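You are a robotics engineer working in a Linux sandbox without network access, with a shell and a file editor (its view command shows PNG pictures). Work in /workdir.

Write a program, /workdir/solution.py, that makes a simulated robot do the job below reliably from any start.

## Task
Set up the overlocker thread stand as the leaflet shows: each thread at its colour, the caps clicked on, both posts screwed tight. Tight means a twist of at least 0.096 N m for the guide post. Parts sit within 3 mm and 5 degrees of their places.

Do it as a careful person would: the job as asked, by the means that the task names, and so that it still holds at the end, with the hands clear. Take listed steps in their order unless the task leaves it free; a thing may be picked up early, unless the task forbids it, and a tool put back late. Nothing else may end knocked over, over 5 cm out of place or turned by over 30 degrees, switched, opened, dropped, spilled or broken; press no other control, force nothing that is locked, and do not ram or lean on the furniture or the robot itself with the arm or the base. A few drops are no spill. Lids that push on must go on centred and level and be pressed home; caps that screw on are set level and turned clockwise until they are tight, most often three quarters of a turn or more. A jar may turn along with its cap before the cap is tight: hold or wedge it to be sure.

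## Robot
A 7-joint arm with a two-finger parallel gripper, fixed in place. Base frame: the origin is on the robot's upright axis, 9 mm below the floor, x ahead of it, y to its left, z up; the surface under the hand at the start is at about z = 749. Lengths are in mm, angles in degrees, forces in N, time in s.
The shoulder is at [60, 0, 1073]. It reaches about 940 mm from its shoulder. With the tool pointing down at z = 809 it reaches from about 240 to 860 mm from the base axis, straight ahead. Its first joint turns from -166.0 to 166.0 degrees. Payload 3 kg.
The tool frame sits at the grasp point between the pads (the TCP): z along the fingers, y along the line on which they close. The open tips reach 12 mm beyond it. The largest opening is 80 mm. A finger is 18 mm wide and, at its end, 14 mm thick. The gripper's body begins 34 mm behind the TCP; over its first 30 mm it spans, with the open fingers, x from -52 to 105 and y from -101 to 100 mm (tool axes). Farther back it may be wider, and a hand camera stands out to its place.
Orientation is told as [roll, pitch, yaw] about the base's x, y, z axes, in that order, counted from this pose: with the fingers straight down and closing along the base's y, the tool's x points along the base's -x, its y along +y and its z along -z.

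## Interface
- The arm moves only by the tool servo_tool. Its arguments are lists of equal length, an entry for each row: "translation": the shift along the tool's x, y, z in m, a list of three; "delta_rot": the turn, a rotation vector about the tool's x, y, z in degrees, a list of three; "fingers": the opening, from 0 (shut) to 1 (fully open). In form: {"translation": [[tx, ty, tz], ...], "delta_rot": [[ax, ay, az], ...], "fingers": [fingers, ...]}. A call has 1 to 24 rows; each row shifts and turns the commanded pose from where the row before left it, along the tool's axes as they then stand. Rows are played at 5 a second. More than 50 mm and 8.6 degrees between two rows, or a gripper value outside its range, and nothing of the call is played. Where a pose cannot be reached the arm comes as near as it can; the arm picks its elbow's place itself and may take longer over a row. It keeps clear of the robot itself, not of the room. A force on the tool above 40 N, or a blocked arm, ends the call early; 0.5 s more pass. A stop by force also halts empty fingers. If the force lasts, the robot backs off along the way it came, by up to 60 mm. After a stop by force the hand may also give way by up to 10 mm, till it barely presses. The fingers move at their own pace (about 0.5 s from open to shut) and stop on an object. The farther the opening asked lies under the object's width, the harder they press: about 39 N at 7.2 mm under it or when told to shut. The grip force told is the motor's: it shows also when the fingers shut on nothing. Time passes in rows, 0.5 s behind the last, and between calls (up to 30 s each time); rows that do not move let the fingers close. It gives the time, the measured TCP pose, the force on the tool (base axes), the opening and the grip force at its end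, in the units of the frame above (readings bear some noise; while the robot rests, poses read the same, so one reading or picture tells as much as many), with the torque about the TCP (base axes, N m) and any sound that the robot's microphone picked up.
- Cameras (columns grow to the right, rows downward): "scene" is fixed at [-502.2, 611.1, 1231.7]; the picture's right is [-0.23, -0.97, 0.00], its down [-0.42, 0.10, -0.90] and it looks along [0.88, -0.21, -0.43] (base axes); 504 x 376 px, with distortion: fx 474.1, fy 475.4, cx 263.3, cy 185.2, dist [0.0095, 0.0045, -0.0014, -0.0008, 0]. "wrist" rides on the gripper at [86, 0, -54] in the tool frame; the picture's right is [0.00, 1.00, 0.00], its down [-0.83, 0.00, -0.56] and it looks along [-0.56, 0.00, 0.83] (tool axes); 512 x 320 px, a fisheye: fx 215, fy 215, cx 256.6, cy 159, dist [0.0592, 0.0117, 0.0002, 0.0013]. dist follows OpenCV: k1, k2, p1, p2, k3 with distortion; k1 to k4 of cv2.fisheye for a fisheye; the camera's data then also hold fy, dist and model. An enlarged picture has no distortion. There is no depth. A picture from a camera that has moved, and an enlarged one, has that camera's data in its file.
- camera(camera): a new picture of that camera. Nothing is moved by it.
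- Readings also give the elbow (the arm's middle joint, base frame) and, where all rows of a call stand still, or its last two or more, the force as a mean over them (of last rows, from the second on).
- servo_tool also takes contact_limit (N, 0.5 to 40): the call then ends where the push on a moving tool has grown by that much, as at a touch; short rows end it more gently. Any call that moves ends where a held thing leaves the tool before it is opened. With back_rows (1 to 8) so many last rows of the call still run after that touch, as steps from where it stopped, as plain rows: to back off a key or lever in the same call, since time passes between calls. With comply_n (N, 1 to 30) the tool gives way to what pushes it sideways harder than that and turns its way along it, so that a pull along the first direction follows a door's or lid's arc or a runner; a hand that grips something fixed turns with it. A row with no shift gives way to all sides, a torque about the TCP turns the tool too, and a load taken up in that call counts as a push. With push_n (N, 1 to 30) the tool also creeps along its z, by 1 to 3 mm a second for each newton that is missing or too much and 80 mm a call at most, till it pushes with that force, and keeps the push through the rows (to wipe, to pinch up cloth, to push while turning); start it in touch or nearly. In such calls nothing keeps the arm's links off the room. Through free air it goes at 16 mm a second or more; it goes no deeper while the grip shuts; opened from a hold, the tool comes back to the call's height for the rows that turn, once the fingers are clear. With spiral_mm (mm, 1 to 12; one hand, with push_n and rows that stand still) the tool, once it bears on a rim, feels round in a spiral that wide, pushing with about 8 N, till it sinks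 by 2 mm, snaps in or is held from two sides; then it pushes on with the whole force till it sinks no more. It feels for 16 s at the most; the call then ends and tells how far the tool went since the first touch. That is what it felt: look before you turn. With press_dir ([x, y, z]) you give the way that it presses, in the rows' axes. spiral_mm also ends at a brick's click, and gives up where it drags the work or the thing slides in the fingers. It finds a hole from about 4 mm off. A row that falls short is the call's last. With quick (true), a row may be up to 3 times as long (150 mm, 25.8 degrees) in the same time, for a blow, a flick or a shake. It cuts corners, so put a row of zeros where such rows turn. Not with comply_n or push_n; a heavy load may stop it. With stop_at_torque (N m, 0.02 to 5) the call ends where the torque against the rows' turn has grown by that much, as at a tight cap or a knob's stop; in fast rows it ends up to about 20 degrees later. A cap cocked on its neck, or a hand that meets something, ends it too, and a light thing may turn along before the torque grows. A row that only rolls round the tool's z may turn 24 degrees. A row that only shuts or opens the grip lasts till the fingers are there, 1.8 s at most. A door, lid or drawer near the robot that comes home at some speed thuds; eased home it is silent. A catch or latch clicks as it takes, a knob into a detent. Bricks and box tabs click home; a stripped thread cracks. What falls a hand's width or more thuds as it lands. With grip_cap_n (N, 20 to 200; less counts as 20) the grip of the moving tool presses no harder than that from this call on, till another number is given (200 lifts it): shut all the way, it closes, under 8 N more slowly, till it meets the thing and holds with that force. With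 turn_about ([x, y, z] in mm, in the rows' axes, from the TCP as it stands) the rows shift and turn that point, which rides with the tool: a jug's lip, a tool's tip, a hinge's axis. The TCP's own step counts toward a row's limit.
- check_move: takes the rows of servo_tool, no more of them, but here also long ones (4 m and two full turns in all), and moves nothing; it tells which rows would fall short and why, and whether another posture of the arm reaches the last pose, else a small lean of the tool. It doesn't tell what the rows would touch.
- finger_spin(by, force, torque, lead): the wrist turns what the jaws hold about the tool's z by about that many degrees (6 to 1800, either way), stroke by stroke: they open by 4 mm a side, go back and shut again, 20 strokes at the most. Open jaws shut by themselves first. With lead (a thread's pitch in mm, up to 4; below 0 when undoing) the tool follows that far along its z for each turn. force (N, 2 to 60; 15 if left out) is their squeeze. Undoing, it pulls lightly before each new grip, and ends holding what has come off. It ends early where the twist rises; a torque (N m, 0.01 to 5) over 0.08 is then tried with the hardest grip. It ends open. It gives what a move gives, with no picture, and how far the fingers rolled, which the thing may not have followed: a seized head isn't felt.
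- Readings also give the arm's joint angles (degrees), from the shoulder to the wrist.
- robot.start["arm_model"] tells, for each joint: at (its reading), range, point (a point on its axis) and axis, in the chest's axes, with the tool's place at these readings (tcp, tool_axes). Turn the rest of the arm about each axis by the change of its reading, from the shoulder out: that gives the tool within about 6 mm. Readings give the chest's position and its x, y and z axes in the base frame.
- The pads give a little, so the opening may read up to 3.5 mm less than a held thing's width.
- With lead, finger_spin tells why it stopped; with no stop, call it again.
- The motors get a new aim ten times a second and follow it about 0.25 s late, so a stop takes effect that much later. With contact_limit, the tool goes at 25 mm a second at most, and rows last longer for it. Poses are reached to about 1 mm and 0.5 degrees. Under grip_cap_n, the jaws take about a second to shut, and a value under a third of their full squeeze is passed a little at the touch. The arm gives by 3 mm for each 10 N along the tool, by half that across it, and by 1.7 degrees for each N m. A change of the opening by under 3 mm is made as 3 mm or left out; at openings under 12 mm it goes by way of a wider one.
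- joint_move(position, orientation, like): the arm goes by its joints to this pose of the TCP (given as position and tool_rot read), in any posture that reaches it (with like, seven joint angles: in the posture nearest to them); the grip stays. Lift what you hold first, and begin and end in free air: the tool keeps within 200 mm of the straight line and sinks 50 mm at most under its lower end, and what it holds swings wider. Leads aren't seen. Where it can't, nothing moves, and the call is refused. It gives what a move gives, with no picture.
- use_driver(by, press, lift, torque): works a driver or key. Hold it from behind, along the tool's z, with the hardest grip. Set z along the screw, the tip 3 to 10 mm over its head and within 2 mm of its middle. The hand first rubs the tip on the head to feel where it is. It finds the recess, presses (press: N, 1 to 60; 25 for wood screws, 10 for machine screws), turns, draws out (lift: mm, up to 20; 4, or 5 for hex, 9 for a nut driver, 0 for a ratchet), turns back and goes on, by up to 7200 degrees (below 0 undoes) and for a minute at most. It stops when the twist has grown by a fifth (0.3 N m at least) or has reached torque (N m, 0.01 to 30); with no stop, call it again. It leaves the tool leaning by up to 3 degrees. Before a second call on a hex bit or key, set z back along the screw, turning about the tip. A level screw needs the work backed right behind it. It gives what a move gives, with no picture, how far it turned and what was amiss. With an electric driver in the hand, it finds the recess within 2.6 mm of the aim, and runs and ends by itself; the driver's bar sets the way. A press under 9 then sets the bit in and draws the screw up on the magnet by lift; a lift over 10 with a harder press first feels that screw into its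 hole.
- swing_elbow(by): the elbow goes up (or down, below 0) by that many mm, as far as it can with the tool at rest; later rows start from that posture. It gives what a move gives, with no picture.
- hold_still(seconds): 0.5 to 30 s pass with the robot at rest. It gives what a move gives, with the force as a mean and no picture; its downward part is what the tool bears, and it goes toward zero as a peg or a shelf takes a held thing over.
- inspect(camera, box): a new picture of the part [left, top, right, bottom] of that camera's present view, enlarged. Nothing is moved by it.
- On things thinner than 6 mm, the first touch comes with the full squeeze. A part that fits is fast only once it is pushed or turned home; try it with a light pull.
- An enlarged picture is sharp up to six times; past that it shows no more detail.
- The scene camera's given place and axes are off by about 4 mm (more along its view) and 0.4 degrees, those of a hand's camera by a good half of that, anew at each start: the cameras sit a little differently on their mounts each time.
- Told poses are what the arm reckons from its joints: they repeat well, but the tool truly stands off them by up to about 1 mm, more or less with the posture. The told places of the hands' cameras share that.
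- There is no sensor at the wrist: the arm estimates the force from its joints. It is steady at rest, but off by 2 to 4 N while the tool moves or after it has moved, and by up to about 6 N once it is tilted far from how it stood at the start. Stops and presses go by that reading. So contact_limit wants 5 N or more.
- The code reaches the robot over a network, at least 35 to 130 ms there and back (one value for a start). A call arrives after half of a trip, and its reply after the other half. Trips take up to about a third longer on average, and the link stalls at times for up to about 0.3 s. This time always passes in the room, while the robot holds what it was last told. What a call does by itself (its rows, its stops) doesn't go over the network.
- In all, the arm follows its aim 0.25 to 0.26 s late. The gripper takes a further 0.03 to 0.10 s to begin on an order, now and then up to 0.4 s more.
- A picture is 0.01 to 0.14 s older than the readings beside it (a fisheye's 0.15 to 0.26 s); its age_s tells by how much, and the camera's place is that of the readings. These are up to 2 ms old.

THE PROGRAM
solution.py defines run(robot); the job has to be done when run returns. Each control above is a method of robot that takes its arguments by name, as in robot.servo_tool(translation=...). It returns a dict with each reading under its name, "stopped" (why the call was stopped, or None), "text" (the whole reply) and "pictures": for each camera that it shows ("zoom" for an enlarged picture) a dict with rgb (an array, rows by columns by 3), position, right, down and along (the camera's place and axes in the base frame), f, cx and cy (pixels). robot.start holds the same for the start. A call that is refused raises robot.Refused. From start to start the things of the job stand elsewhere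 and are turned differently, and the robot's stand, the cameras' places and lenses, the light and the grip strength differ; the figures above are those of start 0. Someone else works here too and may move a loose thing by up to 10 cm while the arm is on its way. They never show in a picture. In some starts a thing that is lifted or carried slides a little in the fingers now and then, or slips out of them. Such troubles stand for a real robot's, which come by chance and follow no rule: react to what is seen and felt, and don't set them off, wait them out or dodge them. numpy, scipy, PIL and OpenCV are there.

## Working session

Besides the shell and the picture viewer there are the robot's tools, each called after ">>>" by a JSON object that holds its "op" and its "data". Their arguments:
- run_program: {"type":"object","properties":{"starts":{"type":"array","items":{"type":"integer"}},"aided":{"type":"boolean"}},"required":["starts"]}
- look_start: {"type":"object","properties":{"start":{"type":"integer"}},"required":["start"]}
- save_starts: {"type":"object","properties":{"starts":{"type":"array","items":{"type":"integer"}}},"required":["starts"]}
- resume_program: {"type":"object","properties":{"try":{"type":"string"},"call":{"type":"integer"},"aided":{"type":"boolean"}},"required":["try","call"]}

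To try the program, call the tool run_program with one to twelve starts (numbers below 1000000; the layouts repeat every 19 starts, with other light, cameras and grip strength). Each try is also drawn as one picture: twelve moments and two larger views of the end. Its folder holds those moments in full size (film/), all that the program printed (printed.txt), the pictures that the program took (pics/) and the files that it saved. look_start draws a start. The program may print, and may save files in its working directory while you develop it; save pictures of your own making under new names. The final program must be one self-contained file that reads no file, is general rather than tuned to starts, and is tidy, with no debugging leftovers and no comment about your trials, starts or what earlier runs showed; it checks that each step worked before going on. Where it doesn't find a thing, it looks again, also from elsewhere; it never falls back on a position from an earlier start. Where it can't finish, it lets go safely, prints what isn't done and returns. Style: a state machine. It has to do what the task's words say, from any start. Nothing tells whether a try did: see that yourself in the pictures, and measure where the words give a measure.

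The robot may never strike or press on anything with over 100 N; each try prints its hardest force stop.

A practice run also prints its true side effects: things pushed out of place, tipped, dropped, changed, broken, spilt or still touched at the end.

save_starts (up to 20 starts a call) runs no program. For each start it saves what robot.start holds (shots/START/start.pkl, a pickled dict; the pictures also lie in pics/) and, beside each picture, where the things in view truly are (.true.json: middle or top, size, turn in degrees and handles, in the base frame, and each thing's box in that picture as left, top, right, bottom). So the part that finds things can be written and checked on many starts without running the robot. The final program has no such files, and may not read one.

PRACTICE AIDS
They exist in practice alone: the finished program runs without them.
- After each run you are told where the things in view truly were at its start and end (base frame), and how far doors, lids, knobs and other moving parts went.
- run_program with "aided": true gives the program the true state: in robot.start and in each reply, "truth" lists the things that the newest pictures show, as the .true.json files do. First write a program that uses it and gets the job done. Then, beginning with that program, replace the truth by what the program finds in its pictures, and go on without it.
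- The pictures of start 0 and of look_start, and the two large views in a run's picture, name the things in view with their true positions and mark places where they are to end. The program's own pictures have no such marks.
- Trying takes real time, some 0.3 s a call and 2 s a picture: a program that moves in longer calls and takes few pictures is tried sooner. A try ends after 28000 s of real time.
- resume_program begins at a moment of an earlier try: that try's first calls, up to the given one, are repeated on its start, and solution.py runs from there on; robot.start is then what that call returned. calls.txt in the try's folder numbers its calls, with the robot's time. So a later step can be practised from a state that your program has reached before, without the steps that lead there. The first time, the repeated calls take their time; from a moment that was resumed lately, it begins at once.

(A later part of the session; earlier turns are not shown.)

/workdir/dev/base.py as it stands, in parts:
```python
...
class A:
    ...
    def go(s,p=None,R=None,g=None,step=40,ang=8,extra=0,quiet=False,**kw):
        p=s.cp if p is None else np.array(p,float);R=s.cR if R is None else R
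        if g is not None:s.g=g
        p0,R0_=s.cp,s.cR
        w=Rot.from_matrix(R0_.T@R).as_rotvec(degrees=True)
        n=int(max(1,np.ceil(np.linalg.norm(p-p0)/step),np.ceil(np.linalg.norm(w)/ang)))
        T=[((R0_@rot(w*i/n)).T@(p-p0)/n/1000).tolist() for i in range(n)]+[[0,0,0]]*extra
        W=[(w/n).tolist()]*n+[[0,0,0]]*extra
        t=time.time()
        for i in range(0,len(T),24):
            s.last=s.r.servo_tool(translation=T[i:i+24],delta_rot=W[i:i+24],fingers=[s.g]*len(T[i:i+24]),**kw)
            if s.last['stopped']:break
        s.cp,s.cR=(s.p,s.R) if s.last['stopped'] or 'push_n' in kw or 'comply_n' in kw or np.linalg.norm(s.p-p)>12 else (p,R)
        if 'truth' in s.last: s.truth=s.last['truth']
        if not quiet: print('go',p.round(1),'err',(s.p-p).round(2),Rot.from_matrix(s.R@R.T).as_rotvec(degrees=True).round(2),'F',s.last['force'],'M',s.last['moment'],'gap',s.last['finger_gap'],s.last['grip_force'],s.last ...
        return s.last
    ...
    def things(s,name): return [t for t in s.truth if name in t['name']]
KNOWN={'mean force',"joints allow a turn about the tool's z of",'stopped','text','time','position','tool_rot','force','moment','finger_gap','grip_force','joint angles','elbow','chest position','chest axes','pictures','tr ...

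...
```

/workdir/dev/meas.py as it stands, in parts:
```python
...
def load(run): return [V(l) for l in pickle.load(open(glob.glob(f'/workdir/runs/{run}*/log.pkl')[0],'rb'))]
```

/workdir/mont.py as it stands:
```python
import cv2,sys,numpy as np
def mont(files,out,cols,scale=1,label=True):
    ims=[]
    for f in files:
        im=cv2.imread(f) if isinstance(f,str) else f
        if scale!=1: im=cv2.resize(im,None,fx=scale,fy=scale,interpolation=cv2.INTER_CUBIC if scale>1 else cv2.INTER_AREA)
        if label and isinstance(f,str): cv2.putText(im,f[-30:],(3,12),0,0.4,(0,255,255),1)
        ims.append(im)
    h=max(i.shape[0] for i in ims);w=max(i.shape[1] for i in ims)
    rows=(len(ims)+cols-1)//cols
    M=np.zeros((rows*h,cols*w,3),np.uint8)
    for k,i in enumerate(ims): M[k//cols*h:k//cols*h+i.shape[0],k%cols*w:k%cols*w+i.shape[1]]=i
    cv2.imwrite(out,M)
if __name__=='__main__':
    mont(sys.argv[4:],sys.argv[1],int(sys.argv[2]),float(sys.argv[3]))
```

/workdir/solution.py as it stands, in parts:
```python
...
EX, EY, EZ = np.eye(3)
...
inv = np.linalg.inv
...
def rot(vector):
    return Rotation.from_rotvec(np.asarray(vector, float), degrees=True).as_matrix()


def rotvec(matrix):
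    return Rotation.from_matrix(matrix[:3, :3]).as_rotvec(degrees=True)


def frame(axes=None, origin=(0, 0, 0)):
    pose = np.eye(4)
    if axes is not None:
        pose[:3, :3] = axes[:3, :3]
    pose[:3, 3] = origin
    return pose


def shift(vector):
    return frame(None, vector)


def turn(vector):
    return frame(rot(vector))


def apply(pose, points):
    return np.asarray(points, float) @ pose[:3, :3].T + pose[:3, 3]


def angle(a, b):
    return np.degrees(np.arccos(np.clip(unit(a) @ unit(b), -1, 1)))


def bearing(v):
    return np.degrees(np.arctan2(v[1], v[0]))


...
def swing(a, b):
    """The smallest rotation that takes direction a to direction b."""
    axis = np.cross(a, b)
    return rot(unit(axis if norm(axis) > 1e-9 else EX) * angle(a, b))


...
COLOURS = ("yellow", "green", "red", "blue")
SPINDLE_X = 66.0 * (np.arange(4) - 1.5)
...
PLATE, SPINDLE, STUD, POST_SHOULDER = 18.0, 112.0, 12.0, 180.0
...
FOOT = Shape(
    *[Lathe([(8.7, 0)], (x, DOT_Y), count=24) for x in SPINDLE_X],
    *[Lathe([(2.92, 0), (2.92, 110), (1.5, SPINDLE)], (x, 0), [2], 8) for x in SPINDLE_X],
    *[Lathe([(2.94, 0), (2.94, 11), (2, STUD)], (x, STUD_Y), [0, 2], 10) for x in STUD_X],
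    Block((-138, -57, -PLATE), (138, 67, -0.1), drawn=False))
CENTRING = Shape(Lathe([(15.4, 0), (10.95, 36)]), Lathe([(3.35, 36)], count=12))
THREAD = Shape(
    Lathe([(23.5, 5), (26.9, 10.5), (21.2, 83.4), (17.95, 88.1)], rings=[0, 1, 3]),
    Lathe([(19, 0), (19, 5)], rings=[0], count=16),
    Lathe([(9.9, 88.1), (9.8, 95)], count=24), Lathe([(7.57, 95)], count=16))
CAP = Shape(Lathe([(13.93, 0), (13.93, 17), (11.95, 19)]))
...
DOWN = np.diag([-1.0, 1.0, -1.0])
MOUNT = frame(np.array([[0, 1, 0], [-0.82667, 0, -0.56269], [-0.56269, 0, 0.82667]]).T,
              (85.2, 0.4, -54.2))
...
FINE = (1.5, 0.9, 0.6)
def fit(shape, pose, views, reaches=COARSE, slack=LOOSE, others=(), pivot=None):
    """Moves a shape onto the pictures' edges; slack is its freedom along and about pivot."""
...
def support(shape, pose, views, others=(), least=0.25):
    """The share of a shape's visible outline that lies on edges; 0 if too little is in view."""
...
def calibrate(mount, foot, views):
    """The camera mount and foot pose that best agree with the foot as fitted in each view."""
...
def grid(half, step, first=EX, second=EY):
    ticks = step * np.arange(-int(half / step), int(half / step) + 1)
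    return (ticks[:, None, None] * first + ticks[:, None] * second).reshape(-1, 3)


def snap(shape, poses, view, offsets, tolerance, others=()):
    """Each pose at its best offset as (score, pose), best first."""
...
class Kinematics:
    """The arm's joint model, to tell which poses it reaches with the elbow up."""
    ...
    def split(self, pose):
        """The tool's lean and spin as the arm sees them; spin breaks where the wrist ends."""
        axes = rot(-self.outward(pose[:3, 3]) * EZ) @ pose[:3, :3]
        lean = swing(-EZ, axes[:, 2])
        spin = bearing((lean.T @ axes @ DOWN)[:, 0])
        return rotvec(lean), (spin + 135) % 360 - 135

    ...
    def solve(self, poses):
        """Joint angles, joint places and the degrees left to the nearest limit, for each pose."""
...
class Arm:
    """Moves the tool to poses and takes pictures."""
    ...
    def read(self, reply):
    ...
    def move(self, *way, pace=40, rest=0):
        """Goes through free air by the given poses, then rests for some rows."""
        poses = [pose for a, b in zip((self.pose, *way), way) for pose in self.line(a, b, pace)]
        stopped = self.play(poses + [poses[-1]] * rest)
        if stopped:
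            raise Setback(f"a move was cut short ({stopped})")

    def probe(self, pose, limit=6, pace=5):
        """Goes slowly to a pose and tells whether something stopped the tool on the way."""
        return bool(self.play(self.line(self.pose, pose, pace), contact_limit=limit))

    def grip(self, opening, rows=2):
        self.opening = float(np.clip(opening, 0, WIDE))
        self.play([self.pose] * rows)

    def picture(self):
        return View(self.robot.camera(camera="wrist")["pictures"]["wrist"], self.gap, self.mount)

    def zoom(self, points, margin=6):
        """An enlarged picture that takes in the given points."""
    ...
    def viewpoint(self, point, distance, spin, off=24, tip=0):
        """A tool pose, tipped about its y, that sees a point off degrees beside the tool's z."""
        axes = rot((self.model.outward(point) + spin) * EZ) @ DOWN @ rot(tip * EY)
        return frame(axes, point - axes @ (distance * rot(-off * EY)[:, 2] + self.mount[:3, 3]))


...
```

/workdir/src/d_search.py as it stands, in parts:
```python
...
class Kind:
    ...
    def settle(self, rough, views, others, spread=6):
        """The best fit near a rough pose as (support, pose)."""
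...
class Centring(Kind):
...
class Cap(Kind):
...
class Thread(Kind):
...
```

```bash
cd /workdir && cat src/e_arm.py dev/collect.py dev/lib.py dev/t3.py
```

```text
# ---------------------------------------------------------------- the arm


class Setback(Exception):
    """A step did not work out; the job looks again and retries."""


class Kinematics:
    """The arm's joint model, to tell which poses it reaches with the elbow up."""

    def __init__(self, start):
        model = start["arm_model"]
        chest = frame(np.array(start["chest axes"]).T, start["chest position"])
        self.at = np.array(model["at"])
        self.low, self.high = np.array(model["range"]).T
        self.points = apply(chest, model["point"])
        self.axes = unit(np.array(model["axis"]) @ chest[:3, :3].T)
        self.tool = chest @ frame(np.array(model["tool_axes"]).T, model["tcp"])
        self.shoulder = self.points[0]

    def forward(self, joints):
        """Tool poses, joint places and joint axes for rows of joint angles."""
        chain = np.tile(np.eye(4), (len(joints), 1, 1))
        points, axes = [], []
        for point, axis, change in zip(self.points, self.axes, (joints - self.at).T):
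            points.append(chain[:, :3, :3] @ point + chain[:, :3, 3])
            axes.append(chain[:, :3, :3] @ axis)
            link = np.tile(np.eye(4), (len(joints), 1, 1))
            link[:, :3, :3] = rot(change[:, None] * axis)
            link[:, :3, 3] = point - link[:, :3, :3] @ point
            chain = chain @ link
        return chain @ self.tool, np.stack(points, 1), np.stack(axes, 1)

    def outward(self, point):
        return bearing(point - self.shoulder)

    def split(self, pose):
        """The tool's lean and spin as the arm sees them; spin breaks where the wrist ends."""
        axes = rot(-self.outward(pose[:3, 3]) * EZ) @ pose[:3, :3]
        lean = swing(-EZ, axes[:, 2])
        spin = bearing((lean.T @ axes @ DOWN)[:, 0])
        return rotvec(lean), (spin + 135) % 360 - 135

    def join(self, position, lean, spin):
        axes = rot(self.outward(position) * EZ) @ rot(lean) @ rot(spin * EZ) @ DOWN
        return frame(axes, position)

    def between(self, a, b, fractions):
        """Poses on a straight way from a to b that keeps the wrist within its range."""
        ends = [(pose[:3, 3], *self.split(pose)) for pose in (a, b)]
        return [self.join(*((1 - t) * u + t * v for u, v in zip(*ends))) for t in fractions]

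    def solve(self, poses):
        """Joint angles, joint places and the degrees left to the nearest limit, for each pose."""
        poses = np.array(poses)
        joints = np.array([(self.outward(pose[:3, 3]), 25, 0, 105, 0, 50, -self.split(pose)[1])
                           for pose in poses])
        ease = np.array([1, 1, 0.15, 1, 1, 1, 1])
        for _ in range(25):
            tools, points, axes = self.forward(joints)
            twist = poses[:, :3, :3] @ tools[:, :3, :3].transpose(0, 2, 1)
            error = np.hstack([(poses - tools)[:, :3, 3] / 300,
                               Rotation.from_matrix(twist).as_rotvec()])
            columns = np.concatenate([np.cross(axes, tools[:, None, :3, 3] - points) / 300, axes], 2)
            columns *= ease[:, None]
            system = columns.transpose(0, 2, 1) @ columns + 2e-4 * np.eye(6)
            change = np.degrees(columns @ np.linalg.solve(system, error[..., None]))[..., 0] * ease
            change /= np.maximum(np.abs(change).max(1, keepdims=True) / 20, 1)
            joints = np.clip(joints + change, self.low, self.high)
        left = np.minimum(joints - self.low, self.high - joints).min(1)
        left = np.minimum(left, np.minimum(joints[:, 3] - 30, 45 - np.abs(joints[:, 2])))
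        return joints, points, np.where(norm(error, axis=1) < 0.003, left, -1)


class Arm:
    """Moves the tool to poses and takes pictures."""

    def __init__(self, robot):
        self.robot = robot
        self.model = Kinematics(robot.start)
        self.mount = MOUNT
        self.lens = View(robot.start["pictures"]["wrist"], WIDE, MOUNT)
        self.opening = WIDE
        self.heard = ""
        self.read(robot.start)

    def read(self, reply):
        axes = Rotation.from_euler("xyz", reply["tool_rot"], degrees=True).as_matrix() @ DOWN
        self.pose = frame(axes, reply["position"])
        self.gap = reply["finger_gap"]
        self.force = np.array(reply["force"])
        self.reply = reply
        self.heard += str(reply.get("sound", ""))
        return reply

    def play(self, poses, **options):
        """Runs the tool through poses, one a row; tells why it was stopped, if it was."""
        steps = [inv(a) @ b for a, b in zip([self.pose] + poses, poses)]
        for first in range(0, len(steps), 24):
            rows = steps[first:first + 24]
            reply = self.read(self.robot.servo_tool(
                translation=[(row[:3, 3] / 1000).round(7).tolist() for row in rows],
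                delta_rot=[rotvec(row).round(4).tolist() for row in rows],
                fingers=[self.opening / WIDE] * len(rows), **options))
            if reply["stopped"]:
                return reply["stopped"]
            if not options and norm((poses[first + len(rows) - 1] - self.pose)[:3, 3]) > 12:
                return "the arm fell short"
        return None

    def line(self, a, b, pace):
        """Rows from a to b that start and end gently."""
        samples = self.model.between(a, b, np.linspace(0, 1, 13))
        turned = 12 * max(norm(rotvec(inv(u) @ v)) for u, v in zip(samples, samples[1:]))
        count = int(np.ceil(max(norm((b - a)[:3, 3]) / pace, turned / 8, 1e-6)))
        lengths = np.ones(1) if count < 2 else np.array([0.5, *[1] * (count - 1), 0.5])
        return self.model.between(a, b, np.cumsum(lengths) / lengths.sum())

    def move(self, *way, pace=40, rest=0):
        """Goes through free air by the given poses, then rests for some rows."""
        poses = [pose for a, b in zip((self.pose, *way), way) for pose in self.line(a, b, pace)]
        stopped = self.play(poses + [poses[-1]] * rest)
        if stopped:
            raise Setback(f"a move was cut short ({stopped})")

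    def probe(self, pose, limit=6, pace=5):
        """Goes slowly to a pose and tells whether something stopped the tool on the way."""
        return bool(self.play(self.line(self.pose, pose, pace), contact_limit=limit))

    def grip(self, opening, rows=2):
        self.opening = float(np.clip(opening, 0, WIDE))
        self.play([self.pose] * rows)

    def picture(self):
        return View(self.robot.camera(camera="wrist")["pictures"]["wrist"], self.gap, self.mount)

    def zoom(self, points, margin=6):
        """An enlarged picture that takes in the given points."""
        self.lens.tool = self.pose
        self.lens.remount(self.mount)
        pixels = self.lens.project(np.asarray(points))
        size = np.array(self.lens.rgb.shape[1::-1])
        low = np.clip(pixels.min(0) - margin, (70, 0), size - (90, 20))
        high = np.clip(pixels.max(0) + margin, low + 20, size - (70, 0))
        middle, half = (low + high) / 2, np.clip((high - low) / 2, 38, 150)
        box = np.concatenate([np.maximum(middle - half, 0), np.minimum(middle + half, size)])
        reply = self.robot.inspect(camera="wrist", box=box.astype(int).tolist())
        return View(reply["pictures"]["zoom"], self.gap, self.mount)

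    def viewpoint(self, point, distance, spin, off=24, tip=0):
        """A tool pose, tipped about its y, that sees a point off degrees beside the tool's z."""
        axes = rot((self.model.outward(point) + spin) * EZ) @ DOWN @ rot(tip * EY)
        return frame(axes, point - axes @ (distance * rot(-off * EY)[:, 2] + self.mount[:3, 3]))


import pickle,time
def run(robot):
    np.set_printoptions(suppress=True)
    arm=Arm(robot);out={}
    TABLE=740
    def fit_foot(view,guess,half):
        pose=snap(FOOT,[guess@turn(a*EZ) for a in (-2,0,2)],view,grid(half,1.5),1.5)[0][1]
        pose=fit(FOOT,pose,[view],slack=(10,10,10,.5,.5,5))
        pose=fit(FOOT,pose,[view],FINE,slack=(10,10,10,2,2,5))
        return pose,support(FOOT,pose,[view])
    P=robot.start['pictures']['scene'];c=P['position']+P['along']*(TABLE+60-P['position'][2])/P['along'][2]
    b=arm.model.outward(c)
    def station(b,r,z): 
        p=arm.model.shoulder+r*heading(b);p[2]=z;return arm.model.join(p,np.zeros(3),0)
    arm.move(shift((0,0,1080-arm.pose[2,3]))@arm.pose)
    foot=None
    for db in (0,20,-20,40,-40):
        arm.move(station(b+db,520,1080),rest=4)
        z=out['first']=View(robot.inspect(camera='wrist',box=[140,0,372,232])['pictures']['zoom'],arm.gap,arm.mount)
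        for n,row,st in colour_rows(z,TABLE+PLATE):
            row[:3,3]=z.eye+(row[:3,3]-z.eye)*st
            pose,s=fit_foot(z,row@shift(-DOT_Y*EY),6);print(' ',db,n,pose[:3,3].round(),round(s,2))
            if s>.55: foot=pose;break
        if foot is not None: break
    cal=[(z,foot)]
    for d,spin,tip in ((310,-80,0),(310,0,-14),(310,20,22),(310,90,0),(310,170,-15),(340,170,15)):
        vp=arm.viewpoint(apply(foot,(0,0,20)),d,spin,24,tip)
        if arm.model.solve([vp])[2][0]<5: print('skip');continue
        arm.move(vp,rest=4)
        z=arm.zoom(apply(foot,FOOT.skin));pose,s=fit_foot(z,foot,12);print(round(s,2),end=' ')
        if s>.5: cal.append((z,pose))
    arm.mount,foot,e=calibrate(MOUNT,foot,cal);d=inv(MOUNT)@arm.mount
    print('CAL',d[:3,3].round(2),rotvec(d).round(2),apply(foot,(0,5,47)).round(1),rotvec(foot).round(2),round(e,3))
    out.update(cal=cal,foot=foot,mount=arm.mount);T=foot[2,3]-PLATE
    b=arm.model.outward(foot[:3,3]);S=[]
    for r,bs in ((510,np.linspace(-45,45,6)),(720,np.linspace(45,-45,7))):
        for a in bs:
            arm.move(station(b+a,r,T+340),rest=2)
            S.append(View(robot.inspect(camera='wrist',box=[140,0,372,232])['pictures']['zoom'],arm.gap,arm.mount))
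    out['survey']=S
    for v in [out['first']]+S+[c[0] for c in cal]: v.cache={}
    out['first']=out['first'].__dict__;out['survey']=[v.__dict__ for v in S];out['cal']=[(v.__dict__,p) for v,p in cal]
    pickle.dump(out,open('survey.pkl','wb'))
import glob,pickle,json,sys,time
for f in sorted(glob.glob('/workdir/src/[a-z]_*.py')): exec(compile(open(f).read(),f,'exec'))
sys.path.insert(0,'/workdir')
from mont import mont
np.set_printoptions(precision=2,suppress=True,linewidth=170)
def mk(d):
    v=View.__new__(View);v.__dict__=dict(d);v.cache={};return v
def survey(s):
    d=pickle.load(open(glob.glob(f'/workdir/runs/00[56]_start{s}/survey.pkl')[0],'rb'))
    d['survey']=[mk(v) for v in d['survey']];d['cal']=[(mk(v),p) for v,p in d['cal']]
    d['truth']=json.load(open(f'/workdir/shots/{s}/pics/000_scene.true.json'))['things'];d['start']=pickle.load(open(f'/workdir/shots/{s}/start.pkl','rb'))
    return d
def draw(v,items,text='',others=()):
    im=v.rgb[:,:,::-1].copy()
    for sh,pose in items:
        for u in v.project(visible_outline(sh,pose,v,others)[0]): cv2.circle(im,tuple((u*8).astype(int)),7,(0,255,0),-1,cv2.LINE_AA,3)
    cv2.putText(im,text,(3,14),0,0.5,(255,0,255),1);return im
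SS=[0,1,3,5,6,8,9,10,11,13,15]
exec(open('/workdir/dev/lib.py').read())
cv2.setNumThreads(1)
DEBUG=len(sys.argv)==2
NM={'centring cone':'grey','cap':'cap','guide post':'post','guide bar':'bar'}
for s in map(int,sys.argv[1:]):
    d=survey(s);T=d['foot'][2,3]-PLATE;known=[(FOOT,d['foot'])]
    tiles=grid(1100,TILE)+T*EZ;r=norm(tiles[:,:2]-[60,0],axis=1);tiles=tiles[(r>330)&(r<1020)]
    o=f'{s}:'
    for kind in [Thread(c) for c in COLOURS]+[Post(),Bar(),Centring(),Cap()]:
        t=time.time();F=detect(kind,d['survey'],T,tiles,known,kind.count);o+=f' |{kind.name[:7]} {time.time()-t:.0f}s'
        if len(F)<kind.count:o+=' MISSING'
        for sc,p in F:
            known.append((kind.shape,p));c=apply(p,kind.shape.middle if kind.shape is not BAR else (0,-24.5,5.5))
            tr=min((x for x in d['truth'] if NM.get(kind.name,'overl') in x['name']),key=lambda x:norm(c-x['centre']))
            e=norm(c-tr['centre']);dt=angle(p[:3,2],EZ)-tr['tilt']
            o+=f" {sc*100:.0f}"+(f"(e{e:.1f} t{dt:.0f}/{tr['tilt']})" if e>2 or abs(dt)>3 else '')
    print(o,flush=True)
```

View /workdir/start0/pics/000_scene.png

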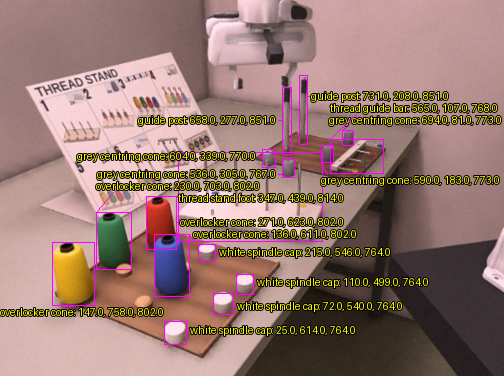

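```bash
cd /workdir && ls runs/002_start0/pics runs/003_start0/pics pics | head -80; cat mont.py; python3 -c "
import json
d=json.load(open('shots/0/pics/000_scene.true.json'))
print(d.keys())
for t in d['things']: print(t)
"
```

```text
pics:
m1.png
m2.png

runs/002_start0/pics:
000_scene.json
000_scene.png
000_wrist.json
000_wrist.png
001_zoom.json
001_zoom.png
002_zoom.json
002_zoom.png
003_zoom.json
003_zoom.png
004_zoom.json
004_zoom.png
005_zoom.json
005_zoom.png
006_zoom.json
006_zoom.png
007_zoom.json
007_zoom.png
008_zoom.json
008_zoom.png
009_zoom.json
009_zoom.png
010_zoom.json
010_zoom.png
011_zoom.json
011_zoom.png

runs/003_start0/pics:
000_scene.json
000_scene.png
000_wrist.json
000_wrist.png
009_zoom.json
009_zoom.png
010_zoom.json
010_zoom.png
012_zoom.json
012_zoom.png
013_zoom.json
013_zoom.png
015_zoom.json
015_zoom.png
018_zoom.json
018_zoom.png
021_zoom.json
021_zoom.png
023_zoom.json
023_zoom.png
026_zoom.json
026_zoom.png
028_zoom.json
028_zoom.png
030_zoom.json
030_zoom.png
033_zoom.json
033_zoom.png
035_zoom.json
035_zoom.png
037_zoom.json
037_zoom.png
040_zoom.json
040_zoom.png
042_zoom.json
042_zoom.png
044_zoom.json
044_zoom.png
047_zoom.json
047_zoom.png
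049_zoom.json
049_zoom.png
052_zoom.json
052_zoom.png
053_zoom.json
053_zoom.png
055_zoom.json
import cv2,sys,numpy as np
def mont(files,out,cols,scale=1,label=True):
    ims=[]
    for f in files:
        im=cv2.imread(f) if isinstance(f,str) else f
        if scale!=1: im=cv2.resize(im,None,fx=scale,fy=scale,interpolation=cv2.INTER_CUBIC if scale>1 else cv2.INTER_AREA)
        if label and isinstance(f,str): cv2.putText(im,f[-30:],(3,12),0,0.4,(0,255,255),1)
        ims.append(im)
    h=max(i.shape[0] for i in ims);w=max(i.shape[1] for i in ims)
    rows=(len(ims)+cols-1)//cols
    M=np.zeros((rows*h,cols*w,3),np.uint8)
    for k,i in enumerate(ims): M[k//cols*h:k//cols*h+i.shape[0],k%cols*w:k%cols*w+i.shape[1]]=i
    cv2.imwrite(out,M)
if __name__=='__main__':
    mont(sys.argv[4:],sys.argv[1],int(sys.argv[2]),float(sys.argv[3]))
dict_keys(['time_s', 'things'])
{'name': 'thread stand foot', 'centre': [347.0, 439.0, 814.0], 'size': [276.0, 124.0, 130.0], 'yaw': 59.0, 'tilt': 0, 'foot_top_z': [749.0, 879.0], 'box': [178, 152, 322, 241]}
{'name': 'grey centring cone', 'centre': [590.0, 183.0, 773.0], 'size': [31.0, 30.0, 36.0], 'yaw': -163.0, 'tilt': 0, 'foot_top_z': [755.0, 791.0], 'box': [321, 145, 333, 162]}
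{'name': 'overlocker cone', 'centre': [147.0, 758.0, 802.0], 'size': [54.0, 53.0, 95.0], 'yaw': -178.0, 'tilt': 0, 'foot_top_z': [755.0, 850.0], 'box': [52, 242, 94, 305]}
{'name': 'grey centring cone', 'centre': [604.0, 339.0, 770.0], 'size': [31.0, 30.0, 36.0], 'yaw': -129.0, 'tilt': 15, 'foot_top_z': [748.0, 792.0], 'box': [262, 149, 275, 167]}
{'name': 'overlocker cone', 'centre': [230.0, 703.0, 802.0], 'size': [54.0, 53.0, 95.0], 'yaw': 110.0, 'tilt': 0, 'foot_top_z': [755.0, 850.0], 'box': [96, 212, 131, 269]}
{'name': 'grey centring cone', 'centre': [694.0, 81.0, 773.0], 'size': [31.0, 30.0, 36.0], 'yaw': -68.0, 'tilt': 0, 'foot_top_z': [755.0, 791.0], 'box': [342, 130, 353, 145]}
{'name': 'overlocker cone', 'centre': [271.0, 623.0, 802.0], 'size': [54.0, 53.0, 95.0], 'yaw': -41.0, 'tilt': 0, 'foot_top_z': [755.0, 850.0], 'box': [146, 196, 176, 249]}
{'name': 'grey centring cone', 'centre': [536.0, 305.0, 767.0], 'size': [31.0, 30.0, 36.0], 'yaw': 41.0, 'tilt': 0, 'foot_top_z': [749.0, 785.0], 'box': [282, 159, 294, 177]}
{'name': 'overlocker cone', 'centre': [136.0, 611.0, 802.0], 'size': [54.0, 53.0, 95.0], 'yaw': 135.0, 'tilt': 0, 'foot_top_z': [755.0, 850.0], 'box': [154, 234, 189, 296]}
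{'name': 'thread guide bar', 'centre': [565.0, 107.0, 768.0], 'size': [216.0, 66.0, 11.0], 'yaw': -43.0, 'tilt': 0, 'foot_top_z': [763.0, 774.0], 'box': [330, 139, 383, 173]}
{'name': 'white spindle cap', 'centre': [25.0, 614.0, 764.0], 'size': [28.0, 28.0, 19.0], 'yaw': 125.0, 'tilt': 0, 'foot_top_z': [755.0, 774.0], 'box': [164, 321, 186, 344]}
{'name': 'white spindle cap', 'centre': [72.0, 540.0, 764.0], 'size': [28.0, 28.0, 19.0], 'yaw': 34.0, 'tilt': 0, 'foot_top_z': [755.0, 774.0], 'box': [213, 293, 233, 314]}
{'name': 'white spindle cap', 'centre': [110.0, 499.0, 764.0], 'size': [28.0, 28.0, 19.0], 'yaw': -176.0, 'tilt': 0, 'foot_top_z': [755.0, 774.0], 'box': [236, 274, 253, 294]}
{'name': 'white spindle cap', 'centre': [215.0, 546.0, 764.0], 'size': [28.0, 28.0, 19.0], 'yaw': -12.0, 'tilt': 0, 'foot_top_z': [755.0, 774.0], 'box': [198, 244, 215, 260]}
{'name': 'guide post', 'centre': [658.0, 277.0, 851.0], 'size': [18.0, 18.0, 192.0], 'yaw': -43.0, 'tilt': 0, 'foot_top_z': [755.0, 947.0], 'box': [282, 87, 291, 154]}
{'name': 'guide post', 'centre': [731.0, 208.0, 851.0], 'size': [18.0, 18.0, 192.0], 'yaw': -43.0, 'tilt': 0, 'foot_top_z': [755.0, 947.0], 'box': [299, 75, 307, 144]}
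```

```bash
cd /workdir && python3 mont.py pics/m1.png 2 1 runs/002_start0/pics/00[1-4]_zoom.png && python3 -c "
import cv2;print(cv2.imread('pics/m1.png').shape)"
```

```text
(752, 1008, 3)
```

View /workdir/pics/m1.png

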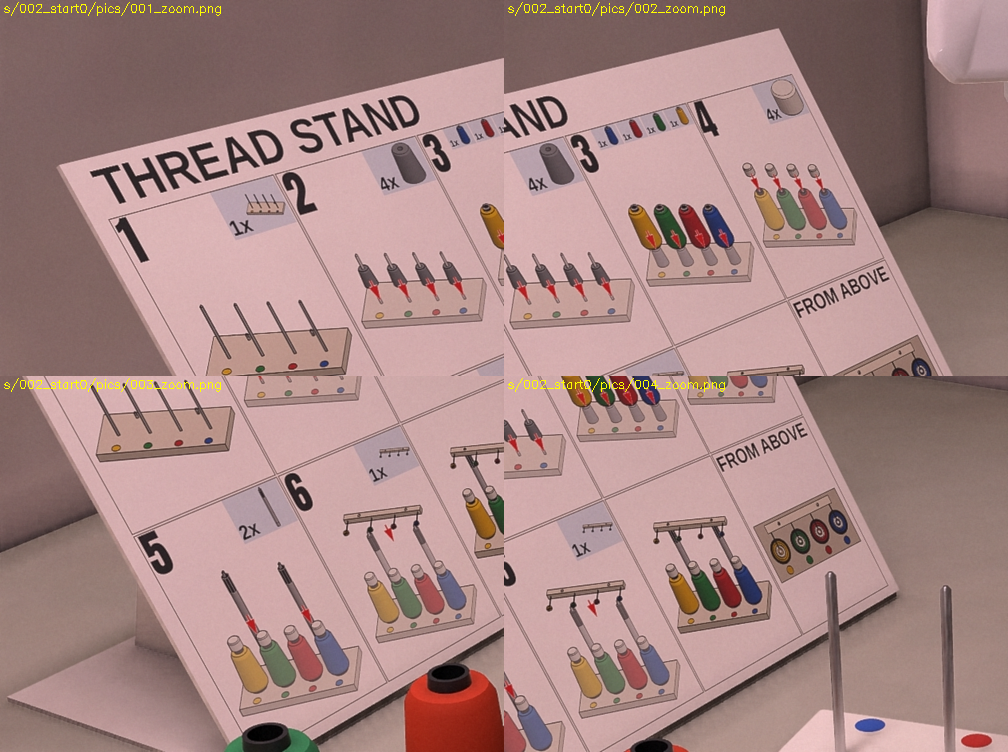

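```bash
cd /workdir && cat > dev/exp_base.py <<'EOF'


import pickle,time
np.set_printoptions(suppress=True,precision=2,linewidth=170)
def fit_foot(view,guess,half,others=()):
    pose=snap(FOOT,[guess@turn(a*EZ) for a in (-2,0,2)],[view],grid(half,1.5),1.5,others)[0]
    pose=fit(FOOT,pose,[view],slack=(10,10,10,.5,.5,5),others=others)
    pose=fit(FOOT,pose,[view],FINE,slack=(10,10,10,2,2,5),others=others)
    return pose,support(FOOT,pose,[view],others)
LOG=[]
def keep(v,tag,**k):
    d=dict(v.__dict__);d['cache']={};LOG.append((tag,d,k));pickle.dump(LOG,open('log.pkl','wb'))
def calib(arm,truth):
    t=[x for x in truth if 'foot' in x['name']][0]
    foot=frame(rot(t['yaw']*EZ),t['centre'])@shift((0,-5,-47))
    arm.move(shift((0,0,1080-arm.pose[2,3]))@arm.pose)
    cal=[]
    for d,spin,tip in ((310,-80,0),(310,0,-14),(310,20,22),(310,90,0),(310,170,-15),(340,170,15)):
        vp=arm.viewpoint(apply(foot,(0,0,20)),d,spin,24,tip)
        if arm.model.solve([vp])[2][0]<5: continue
        arm.move(vp,rest=4)
        z=arm.zoom(apply(foot,FOOT.skin));pose,s=fit_foot(z,foot,12)
        if s>.5: cal.append((z,pose))
    arm.mount,foot,e=calibrate(MOUNT,foot,cal)
    print('MOUNT',np.r_[arm.mount[:3,3],rotvec(arm.mount)].round(3).tolist(),'FOOT',np.r_[foot[:3,3],rotvec(foot)].round(3).tolist(),round(e,3))
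    return foot
def over(p,z):
    q=p.copy();q[2,3]=z;return q
def travel(arm,p,z,rest=0): arm.move(over(arm.pose,max(z,arm.pose[2,3])),over(p,max(z,p[2,3])),p,rest=rest)
def locate(arm,kind,pose,z,dist=190):
    V=[]
    for spin,tip in ((0,-8),(60,-8)):
        travel(arm,arm.viewpoint(apply(pose,kind.shape.middle),dist,spin,28,tip),z,4)
        V.append(arm.zoom(apply(pose,kind.shape.skin),12));keep(V[-1],'loc '+kind.name,pose=pose)
    s,p=kind.settle(pose,V,[])
    print(' loc',kind.name,round(s,2),p[:3,3]-pose[:3,3],round(angle(p[:3,2],EZ),1));return p
def inhand(arm,shape,held):
    p=arm.pose@held;v=arm.zoom(apply(p,shape.skin),8)
    q=fit(shape,p,[v],slack=(3,3,3,5,5,5));h=inv(arm.pose)@q;keep(v,'hand',pose=q)
    print(' inhand',round(support(shape,q,[v],least=.1),2),'gap',arm.gap,h[:3,3],h[:3,2]*57.3);return h
def rep(arm,tag):
    r=arm.reply;print(' ',tag,r['position'],r['force'],r['moment'],r['finger_gap'],r['stopped'],{k:v for k,v in r.items() if k not in ('position','force','moment','finger_gap','stopped','text','time','tool_rot','grip_force','joint angles','elbow','mean force','chest position','chest axes','pictures','truth',"joints allow a turn about the tool's z of")})
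def aim(arm,held,point,axes=None):
    axes=arm.pose[:3,:3] if axes is None else axes
    axes=swing(axes@held[:3,2],EZ)@axes
    return frame(axes,point-axes@held[:3,3])
EOF
cat > dev/exp1.py <<'EOF'
def run(robot):
    arm=Arm(robot);truth=robot.start['truth']
    if isinstance(truth,dict): truth=truth['things']
    foot=calib(arm,truth);T=foot[2,3]-PLATE;fy=bearing(foot[:3,0])
    greys=[t for t in truth if 'grey' in t['name']]
    seen=[];greys=[t for t in greys if not (t['centre'] in seen or seen.append(t['centre']))]
    for k,t in enumerate(greys):
        pose=locate(arm,Centring(),shift(np.array(t['centre'])-18*EZ),T+230,300)
        yaw={590:45,604:45,694:15,536:45}[int(t['centre'][0])]
        axes=swing(EZ,pose[:3,2])@rot(yaw*EZ)@DOWN
        g=frame(axes,apply(pose,(0,0,[28,28,14,14][k])))
        arm.opening=48;travel(arm,g@shift(-50*EZ),T+230);arm.move(g,pace=15,rest=1);arm.grip(0);rep(arm,'grip')
        held=inv(arm.pose)@pose
        axes=rot(fy*EZ)@DOWN;tipp=apply(foot,(SPINDLE_X[k],0,SPINDLE))
        travel(arm,aim(arm,held,tipp+15*EZ,axes),T+260,4)
        held=inhand(arm,CENTRING,held)
        arm.move(aim(arm,held,tipp+15*EZ),rest=4)
        keep(arm.zoom(np.vstack([apply(arm.pose@held,CENTRING.skin),tipp-60*EZ])),'above',pose=arm.pose@held,foot=foot)
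        keep(arm.zoom(apply(foot,FOOT.skin)),'abovefoot',pose=arm.pose@held,foot=foot)
        depth=held[2,3]+33
        z0=arm.pose[2,3]-15
        arm.probe(shift(-(15+depth)*EZ)@arm.pose,7,5);rep(arm,f'in {z0-arm.pose[2,3]:.1f}/{depth:.1f}')
        if k==0: print(arm.reply['text'])
        arm.grip(45,4);rep(arm,'open');keep(arm.picture(),'after')
        arm.move(over(arm.pose,T+230))
EOF
cat src/[a-e]_*.py dev/exp_base.py dev/exp1.py > solution.py
```

```text
(no output)
```

>>> {"op": "run_program", "data": {"starts": [0], "aided": true}}

```text
start 0: the program ran to its end; ended at 137 s after 80 calls; force stops 0; side effects: none; picture: runs/007_start0/film.png
truly, at the start (base frame, mm): thread stand foot middle [347.0, 439.0, 814.0], turned 59.0 degrees; grey centring cone middle [590.0, 183.0, 773.0], turned -163.0 degrees; overlocker cone middle [147.0, 758.0, 802.0], turned -178.0 degrees; grey centring cone middle [604.0, 339.0, 770.0], turned -129.0 degrees; overlocker cone middle [230.0, 703.0, 802.0], turned 110.0 degrees; grey centring cone middle [694.0, 81.0, 773.0], turned -68.0 degrees; overlocker cone middle [271.0, 623.0, 802.0], turned -41.0 degrees; grey centring cone middle [536.0, 305.0, 767.0], turned 41.0 degrees; overlocker cone middle [136.0, 611.0, 802.0], turned 135.0 degrees; thread guide bar middle [565.0, 107.0, 768.0], turned -43.0 degrees; white spindle cap middle [25.0, 614.0, 764.0], turned 125.0 degrees; white spindle cap middle [72.0, 540.0, 764.0], turned 34.0 degrees; white spindle cap middle [110.0, 499.0, 764.0], turned -176.0 degrees; white spindle cap middle [215.0, 546.0, 764.0], turned -12.0 degrees; guide post middle [658.0, 277.0, 851.0], turned -43.0 degrees; guide post middle [731.0,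 208.0, 851.0], turned -43.0 degrees
truly, at the end (base frame, mm): thread stand foot middle [347.0, 439.0, 814.0], turned 59.0 degrees; grey centring cone middle [301.0, 352.0, 785.0], turned -149.0 degrees; overlocker cone middle [147.0, 758.0, 802.0], turned -178.0 degrees; grey centring cone middle [334.0, 409.0, 785.0], turned -118.0 degrees; overlocker cone middle [230.0, 703.0, 802.0], turned 110.0 degrees; grey centring cone middle [368.0, 465.0, 785.0], turned -24.0 degrees; overlocker cone middle [271.0, 623.0, 802.0], turned -41.0 degrees; grey centring cone middle [402.0, 521.0, 785.0], turned 56.0 degrees; overlocker cone middle [136.0, 611.0, 802.0], turned 135.0 degrees; thread guide bar middle [566.0, 106.0, 768.0], turned -44.0 degrees; white spindle cap middle [25.0, 614.0, 764.0], turned 125.0 degrees; white spindle cap middle [72.0, 540.0, 764.0], turned 34.0 degrees; white spindle cap middle [110.0, 499.0, 764.0], turned -176.0 degrees; white spindle cap middle [215.0, 546.0, 764.0], turned -12.0 degrees; guide post middle [660.0, 276.0, 851.0], turned -42.0 degrees; guide post middle [732.0, 207.0, 851.0], turned -44.0 degrees
MOUNT [82.571, 1.634, -52.655, -26.83, -26.703, 87.034] FOOT [351.37, 436.733, 767.072, -0.024, -0.014, 59.303] 0.049
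 loc centring cone 0.81 [ 0.59 -0.03 -0.1 ] 0.2
  grip [590.3, 182.7, 782.8] [-0.8, -0.1, 0.4] [-0.03, 0.05, 0.02] 26.2 None {}
 inhand 0.88 gap 26.2 [-0.05 -0.21 27.87] [ -0.01   0.28 -57.3 ]
  in 60.8/60.9 [300.7, 351.7, 846.4] [-0.1, -1.7, 1.5] [0.08, 0.08, 0.19] 26.2 None {}
time: 49.6
position: [300.7, 351.7, 846.4]
tool_rot: [0.3, 0.0, 59.0]
force: [-0.1, -1.7, 1.5]
moment: [0.08, 0.08, 0.19]
finger_gap: 26.2
grip_force: 38.6
joint angles: [30.5, 7.0, 23.7, 151.4, -6.7, 22.3, 1.3]
elbow: [141.0, 86.0, 1377.0]
joints allow a turn about the tool's z of: [120.0, -250.0]
chest position: [-0.1, 0.0, 1073.0]
chest axes: [[1.0, 0.0, 0.0], [0.0, 1.0, 0.0], [0.0, 0.0, 1.0]]
  open [300.8, 351.7, 846.5] [0.2, -1.5, 1.4] [0.05, 0.14, 0.2] 45.1 None {}
 loc centring cone 0.81 [ 4.03 -2.88  0.83] 15.8
  grip [603.0, 342.0, 781.0] [-1.8, 0.8, 2.7] [0.06, 0.06, -0.01] 25.8 None {}
 inhand 0.95 gap 25.5 [ 0.38  0.66 29.05] [  0.22  -0.85 -57.29]
  in 61.5/62.0 [334.4, 409.2, 846.1] [-0.8, 1.0, 0.5] [-0.17, -0.09, 0.13] 25.5 None {}
  open [334.4, 409.2, 846.1] [-0.8, 1.0, 0.6] [-0.16, -0.1, 0.14] 44.5 None {}
 loc centring cone 0.81 [ 1.03 -0.82 -0.31] 0.2
  grip [695.4, 80.5, 769.3] [0.6, 0.7, 1.2] [-0.14, 0.12, 0.13] 28.9 None {}
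 inhand 0.79 gap 28.9 [ 0.79 -0.   14.2 ] [ -0.15  -0.67 -57.3 ]
  in 47.5/47.2 [368.7, 466.0, 845.7] [-1.2, 0.9, 0.6] [-0.16, -0.06, 0.2] 28.9 None {}
  open [368.7, 465.9, 845.8] [-1.1, 0.8, 0.7] [-0.16, -0.04, 0.2] 45.0 None {}
 loc centring cone 0.84 [ 0.42  0.5  -0.59] 0.2
  grip [536.4, 305.8, 761.4] [-0.7, 0.8, 0.2] [0.01, -0.03, 0.1] 28.6 None {}
 inhand 0.78 gap 28.6 [ 0.68  0.11 12.24] [  0.02  -0.61 -57.3 ]
  in 44.9/45.2 [402.5, 521.9, 846.6] [-0.9, 0.3, 0.1] [-0.06, -0.05, 0.15] 28.6 None {}
  open [402.4, 521.8, 846.5] [-1.0, 0.3, 0.1] [-0.07, -0.05, 0.14] 44.5 None {}
```

```bash
cd /workdir && tail -3 runs/007_start0/calls.txt | cut -c1-200; cat >> dev/exp_base.py <<'EOF'
def P6(x): return frame(rot(x[3:]),x[:3])
def resume(robot):
    arm=Arm.__new__(Arm)
    st=dict(robot.start);print(sorted(st))
    arm.robot=robot;arm.model=Kinematics(st);arm.mount=P6([82.571, 1.634, -52.655, -26.83, -26.703, 87.034])
    arm.opening=st['finger_gap'];arm.heard='';arm.read(st);arm.lens=arm.picture()
    return arm,P6([351.37, 436.733, 767.072, -0.024, -0.014, 59.303])
EOF
cat > dev/exp2.py <<'EOF'
def run(robot):
    arm,foot=resume(robot);T=foot[2,3]-PLATE;fy=bearing(foot[:3,0])
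    for k,c in enumerate([(147,758),(230,703),(271,623),(136,611)]):
        pose=locate(arm,Thread(COLOURS[k]),shift((*c,755)),T+260,280)
        axes=rot(60*EZ)@DOWN
        g=frame(axes,apply(pose,(0,0,[80,80,76,76][k])))
        arm.opening=66;travel(arm,g@shift(-50*EZ),T+230);arm.move(g,pace=15,rest=1);arm.grip(0);rep(arm,'grip')
        held=inv(arm.pose)@pose
        axes=rot((fy+90)*EZ)@DOWN;tipp=apply(foot,(SPINDLE_X[k],0,SPINDLE))
        travel(arm,aim(arm,held,tipp+15*EZ,axes),T+260,4)
        held=inhand(arm,THREAD,held)
        arm.move(aim(arm,held,tipp+15*EZ),rest=1)
        arm.probe(shift(-(15+114)*EZ)@arm.pose,7,5);rep(arm,f'in {(arm.pose@held)[2,3]-foot[2,3]:.1f}')
        arm.grip(60,4);rep(arm,'open');keep(arm.picture(),'after')
        arm.move(over(arm.pose,T+230))
    for k,c in enumerate([(25,614),(72,540),(110,499),(215,546)]):
        pose=locate(arm,Cap(),shift((*c,755)),T+200,200)
        axes=rot(50*EZ)@DOWN
        g=frame(axes,apply(pose,(0,0,14)))
        arm.opening=44;travel(arm,g@shift(-50*EZ),T+150);arm.move(g,pace=15,rest=1);arm.grip(0);rep(arm,'grip')
        held=inv(arm.pose)@pose
        axes=rot((fy+90)*EZ)@DOWN;tipp=apply(foot,(SPINDLE_X[k],0,SPINDLE))
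        travel(arm,aim(arm,held,tipp+15*EZ,axes),T+200,4)
        held=inhand(arm,CAP,held)
        arm.move(aim(arm,held,tipp+5*EZ),rest=1)
        for i in range(3):
            arm.probe(aim(arm,held,tipp-22*EZ),[6,15,15][i],2);rep(arm,f'in {(arm.pose@held)[2,3]-foot[2,3]:.1f}')
            if k==0: print(arm.reply['text'].split('chest axes')[1])
            if arm.force[2]>22: break
        held=inhand(arm,CAP,held)
        arm.grip(44,4);rep(arm,'open');keep(arm.picture(),'after')
        arm.move(over(arm.pose,T+230))
EOF
cat src/[a-e]_*.py dev/exp_base.py dev/exp2.py > solution.py
```

```text
78 135.1 s servo_tool
79 135.2 s camera
80 136.7 s servo_tool
```

>>> {"op": "resume_program", "data": {"try": "007_start0", "call": 80}}

```text
start 0: the program ran to its end; ended at 396 s after 134 calls; force stops 0; side effects: none; picture: runs/008_start0/film.png
truly, at the start (base frame, mm): thread stand foot middle [347.0, 439.0, 814.0], turned 59.0 degrees; grey centring cone middle [590.0, 183.0, 773.0], turned -163.0 degrees; overlocker cone middle [147.0, 758.0, 802.0], turned -178.0 degrees; grey centring cone middle [604.0, 339.0, 770.0], turned -129.0 degrees; overlocker cone middle [230.0, 703.0, 802.0], turned 110.0 degrees; grey centring cone middle [694.0, 81.0, 773.0], turned -68.0 degrees; overlocker cone middle [271.0, 623.0, 802.0], turned -41.0 degrees; grey centring cone middle [536.0, 305.0, 767.0], turned 41.0 degrees; overlocker cone middle [136.0, 611.0, 802.0], turned 135.0 degrees; thread guide bar middle [565.0, 107.0, 768.0], turned -43.0 degrees; white spindle cap middle [25.0, 614.0, 764.0], turned 125.0 degrees; white spindle cap middle [72.0, 540.0, 764.0], turned 34.0 degrees; white spindle cap middle [110.0, 499.0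, 764.0], turned -176.0 degrees; white spindle cap middle [215.0, 546.0, 764.0], turned -12.0 degrees; guide post middle [658.0, 277.0, 851.0], turned -43.0 degrees; guide post middle [731.0, 208.0, 851.0], turned -43.0 degrees
truly, at the end (base frame, mm): thread stand foot middle [347.0, 439.0, 814.0], turned 59.0 degrees; overlocker cone middle [301.0, 350.0, 814.0], turned -89.0 degrees; overlocker cone middle [334.0, 407.0, 814.0], turned -159.0 degrees; overlocker cone middle [369.0, 464.0, 814.0], turned 49.0 degrees; overlocker cone middle [401.0, 522.0, 814.0], turned -134.0 degrees; thread guide bar middle [566.0, 106.0, 768.0], turned -44.0 degrees; white spindle cap middle [301.0, 351.0, 873.0], turned -136.0 degrees; white spindle cap middle [335.0, 408.0, 874.0], turned 133.0 degrees; white spindle cap middle [368.0, 465.0, 873.0], turned -76.0 degrees; white spindle cap middle [402.0, 521.0, 874.0], turned 86.0 degrees; guide post middle [660.0, 276.0, 851.0], turned -42.0 degrees; guide post middle [732.0, 207.0, 851.0], turned -44.0 degrees; leaflet middle [585.0, 660.0, 881.0], turned -43.0 degrees; parts board middle [165.0, 609.0, 758.0], turned -41.0 degrees
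.95] [  0.86   0.   -57.29]
  in 96.6 [368.7, 464.7, 878.6] [-4.8, 1.7, 1.4] [-0.06, -0.11, 0.13] 26.8 stopped in row 13: the force on the tool changed by as much as was asked; the commanded pose now lies on the row's line, as far along as the tool got {'stopped in row 13': "the force on the tool changed by as much as was asked; the commanded pose now lies on the row's line, as far along as the tool got"}
  in 96.4 [368.8, 464.7, 878.4] [-9.0, -0.4, 13.6] [-0.07, -0.01, 0.14] 26.8 None {}
  in 95.6 [368.6, 464.6, 877.6] [-6.1, 0.6, 1.7] [-0.08, -0.12, 0.07] 26.8 stopped in row 5: the force on the tool changed by as much as was asked; the commanded pose now lies on the row's line, as far along as the tool got {'heard': 'snap', 'stopped in row 5': "the force on the tool changed by as much as was asked; the commanded pose now lies on the row's line, as far along as the tool got"}
 inhand 0.93 gap 26.8 [-2.25 -0.1  15.05] [  1.6    0.06 -57.28]
  open [369.4, 464.3, 877.6] [-2.5, 0.4, 0.8] [-0.11, -0.13, 0.14] 43.9 None {}
 loc cap 0.99 [-0.33  0.5   0.25] 1.2
  grip [214.7, 545.3, 769.5] [-0.7, 0.6, 1.6] [0.04, 0.05, 0.17] 27.0 None {}
 inhand 0.89 gap 27.0 [-2.86 -0.14 14.9 ] [  1.15  -0.02 -57.29]
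  in 110.0 [403.0, 520.9, 892.0] [-1.0, 0.4, 0.9] [0.09, -0.14, 0.16] 27.0 stopped in row 7: the force on the tool changed by as much as was asked; the commanded pose now lies on the row's line, as far along as the tool got {'stopped in row 7': "the force on the tool changed by as much as was asked; the commanded pose now lies on the row's line, as far along as the tool got"}
  in 97.3 [402.8, 520.9, 879.3] [-5.2, -0.6, 3.4] [0.04, -0.21, 0.14] 27.0 stopped in row 12: the force on the tool changed by as much as was asked; the commanded pose now lies on the row's line, as far along as the tool got {'stopped in row 12': "the force on the tool changed by as much as was asked; the commanded pose now lies on the row's line, as far along as the tool got"}
  in 97.3 [402.9, 520.9, 879.3] [-5.2, -0.2, 3.7] [-0.01, -0.14, 0.12] 27.0 stopped in row 5: the force on the tool changed by as much as was asked; the commanded pose now lies on the row's line, as far along as the tool got {'stopped in row 5': "the force on the tool changed by as much as was asked; the commanded pose now lies on the row's line, as far along as the tool got"}
 inhand 0.94 gap 27.0 [-2.78 -0.34 15.44] [  1.35   0.17 -57.28]
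  open [405.0, 520.7, 879.1] [-2.3, 0.1, 1.2] [-0.09, -0.2, 0.08] 43.9 None {}
```

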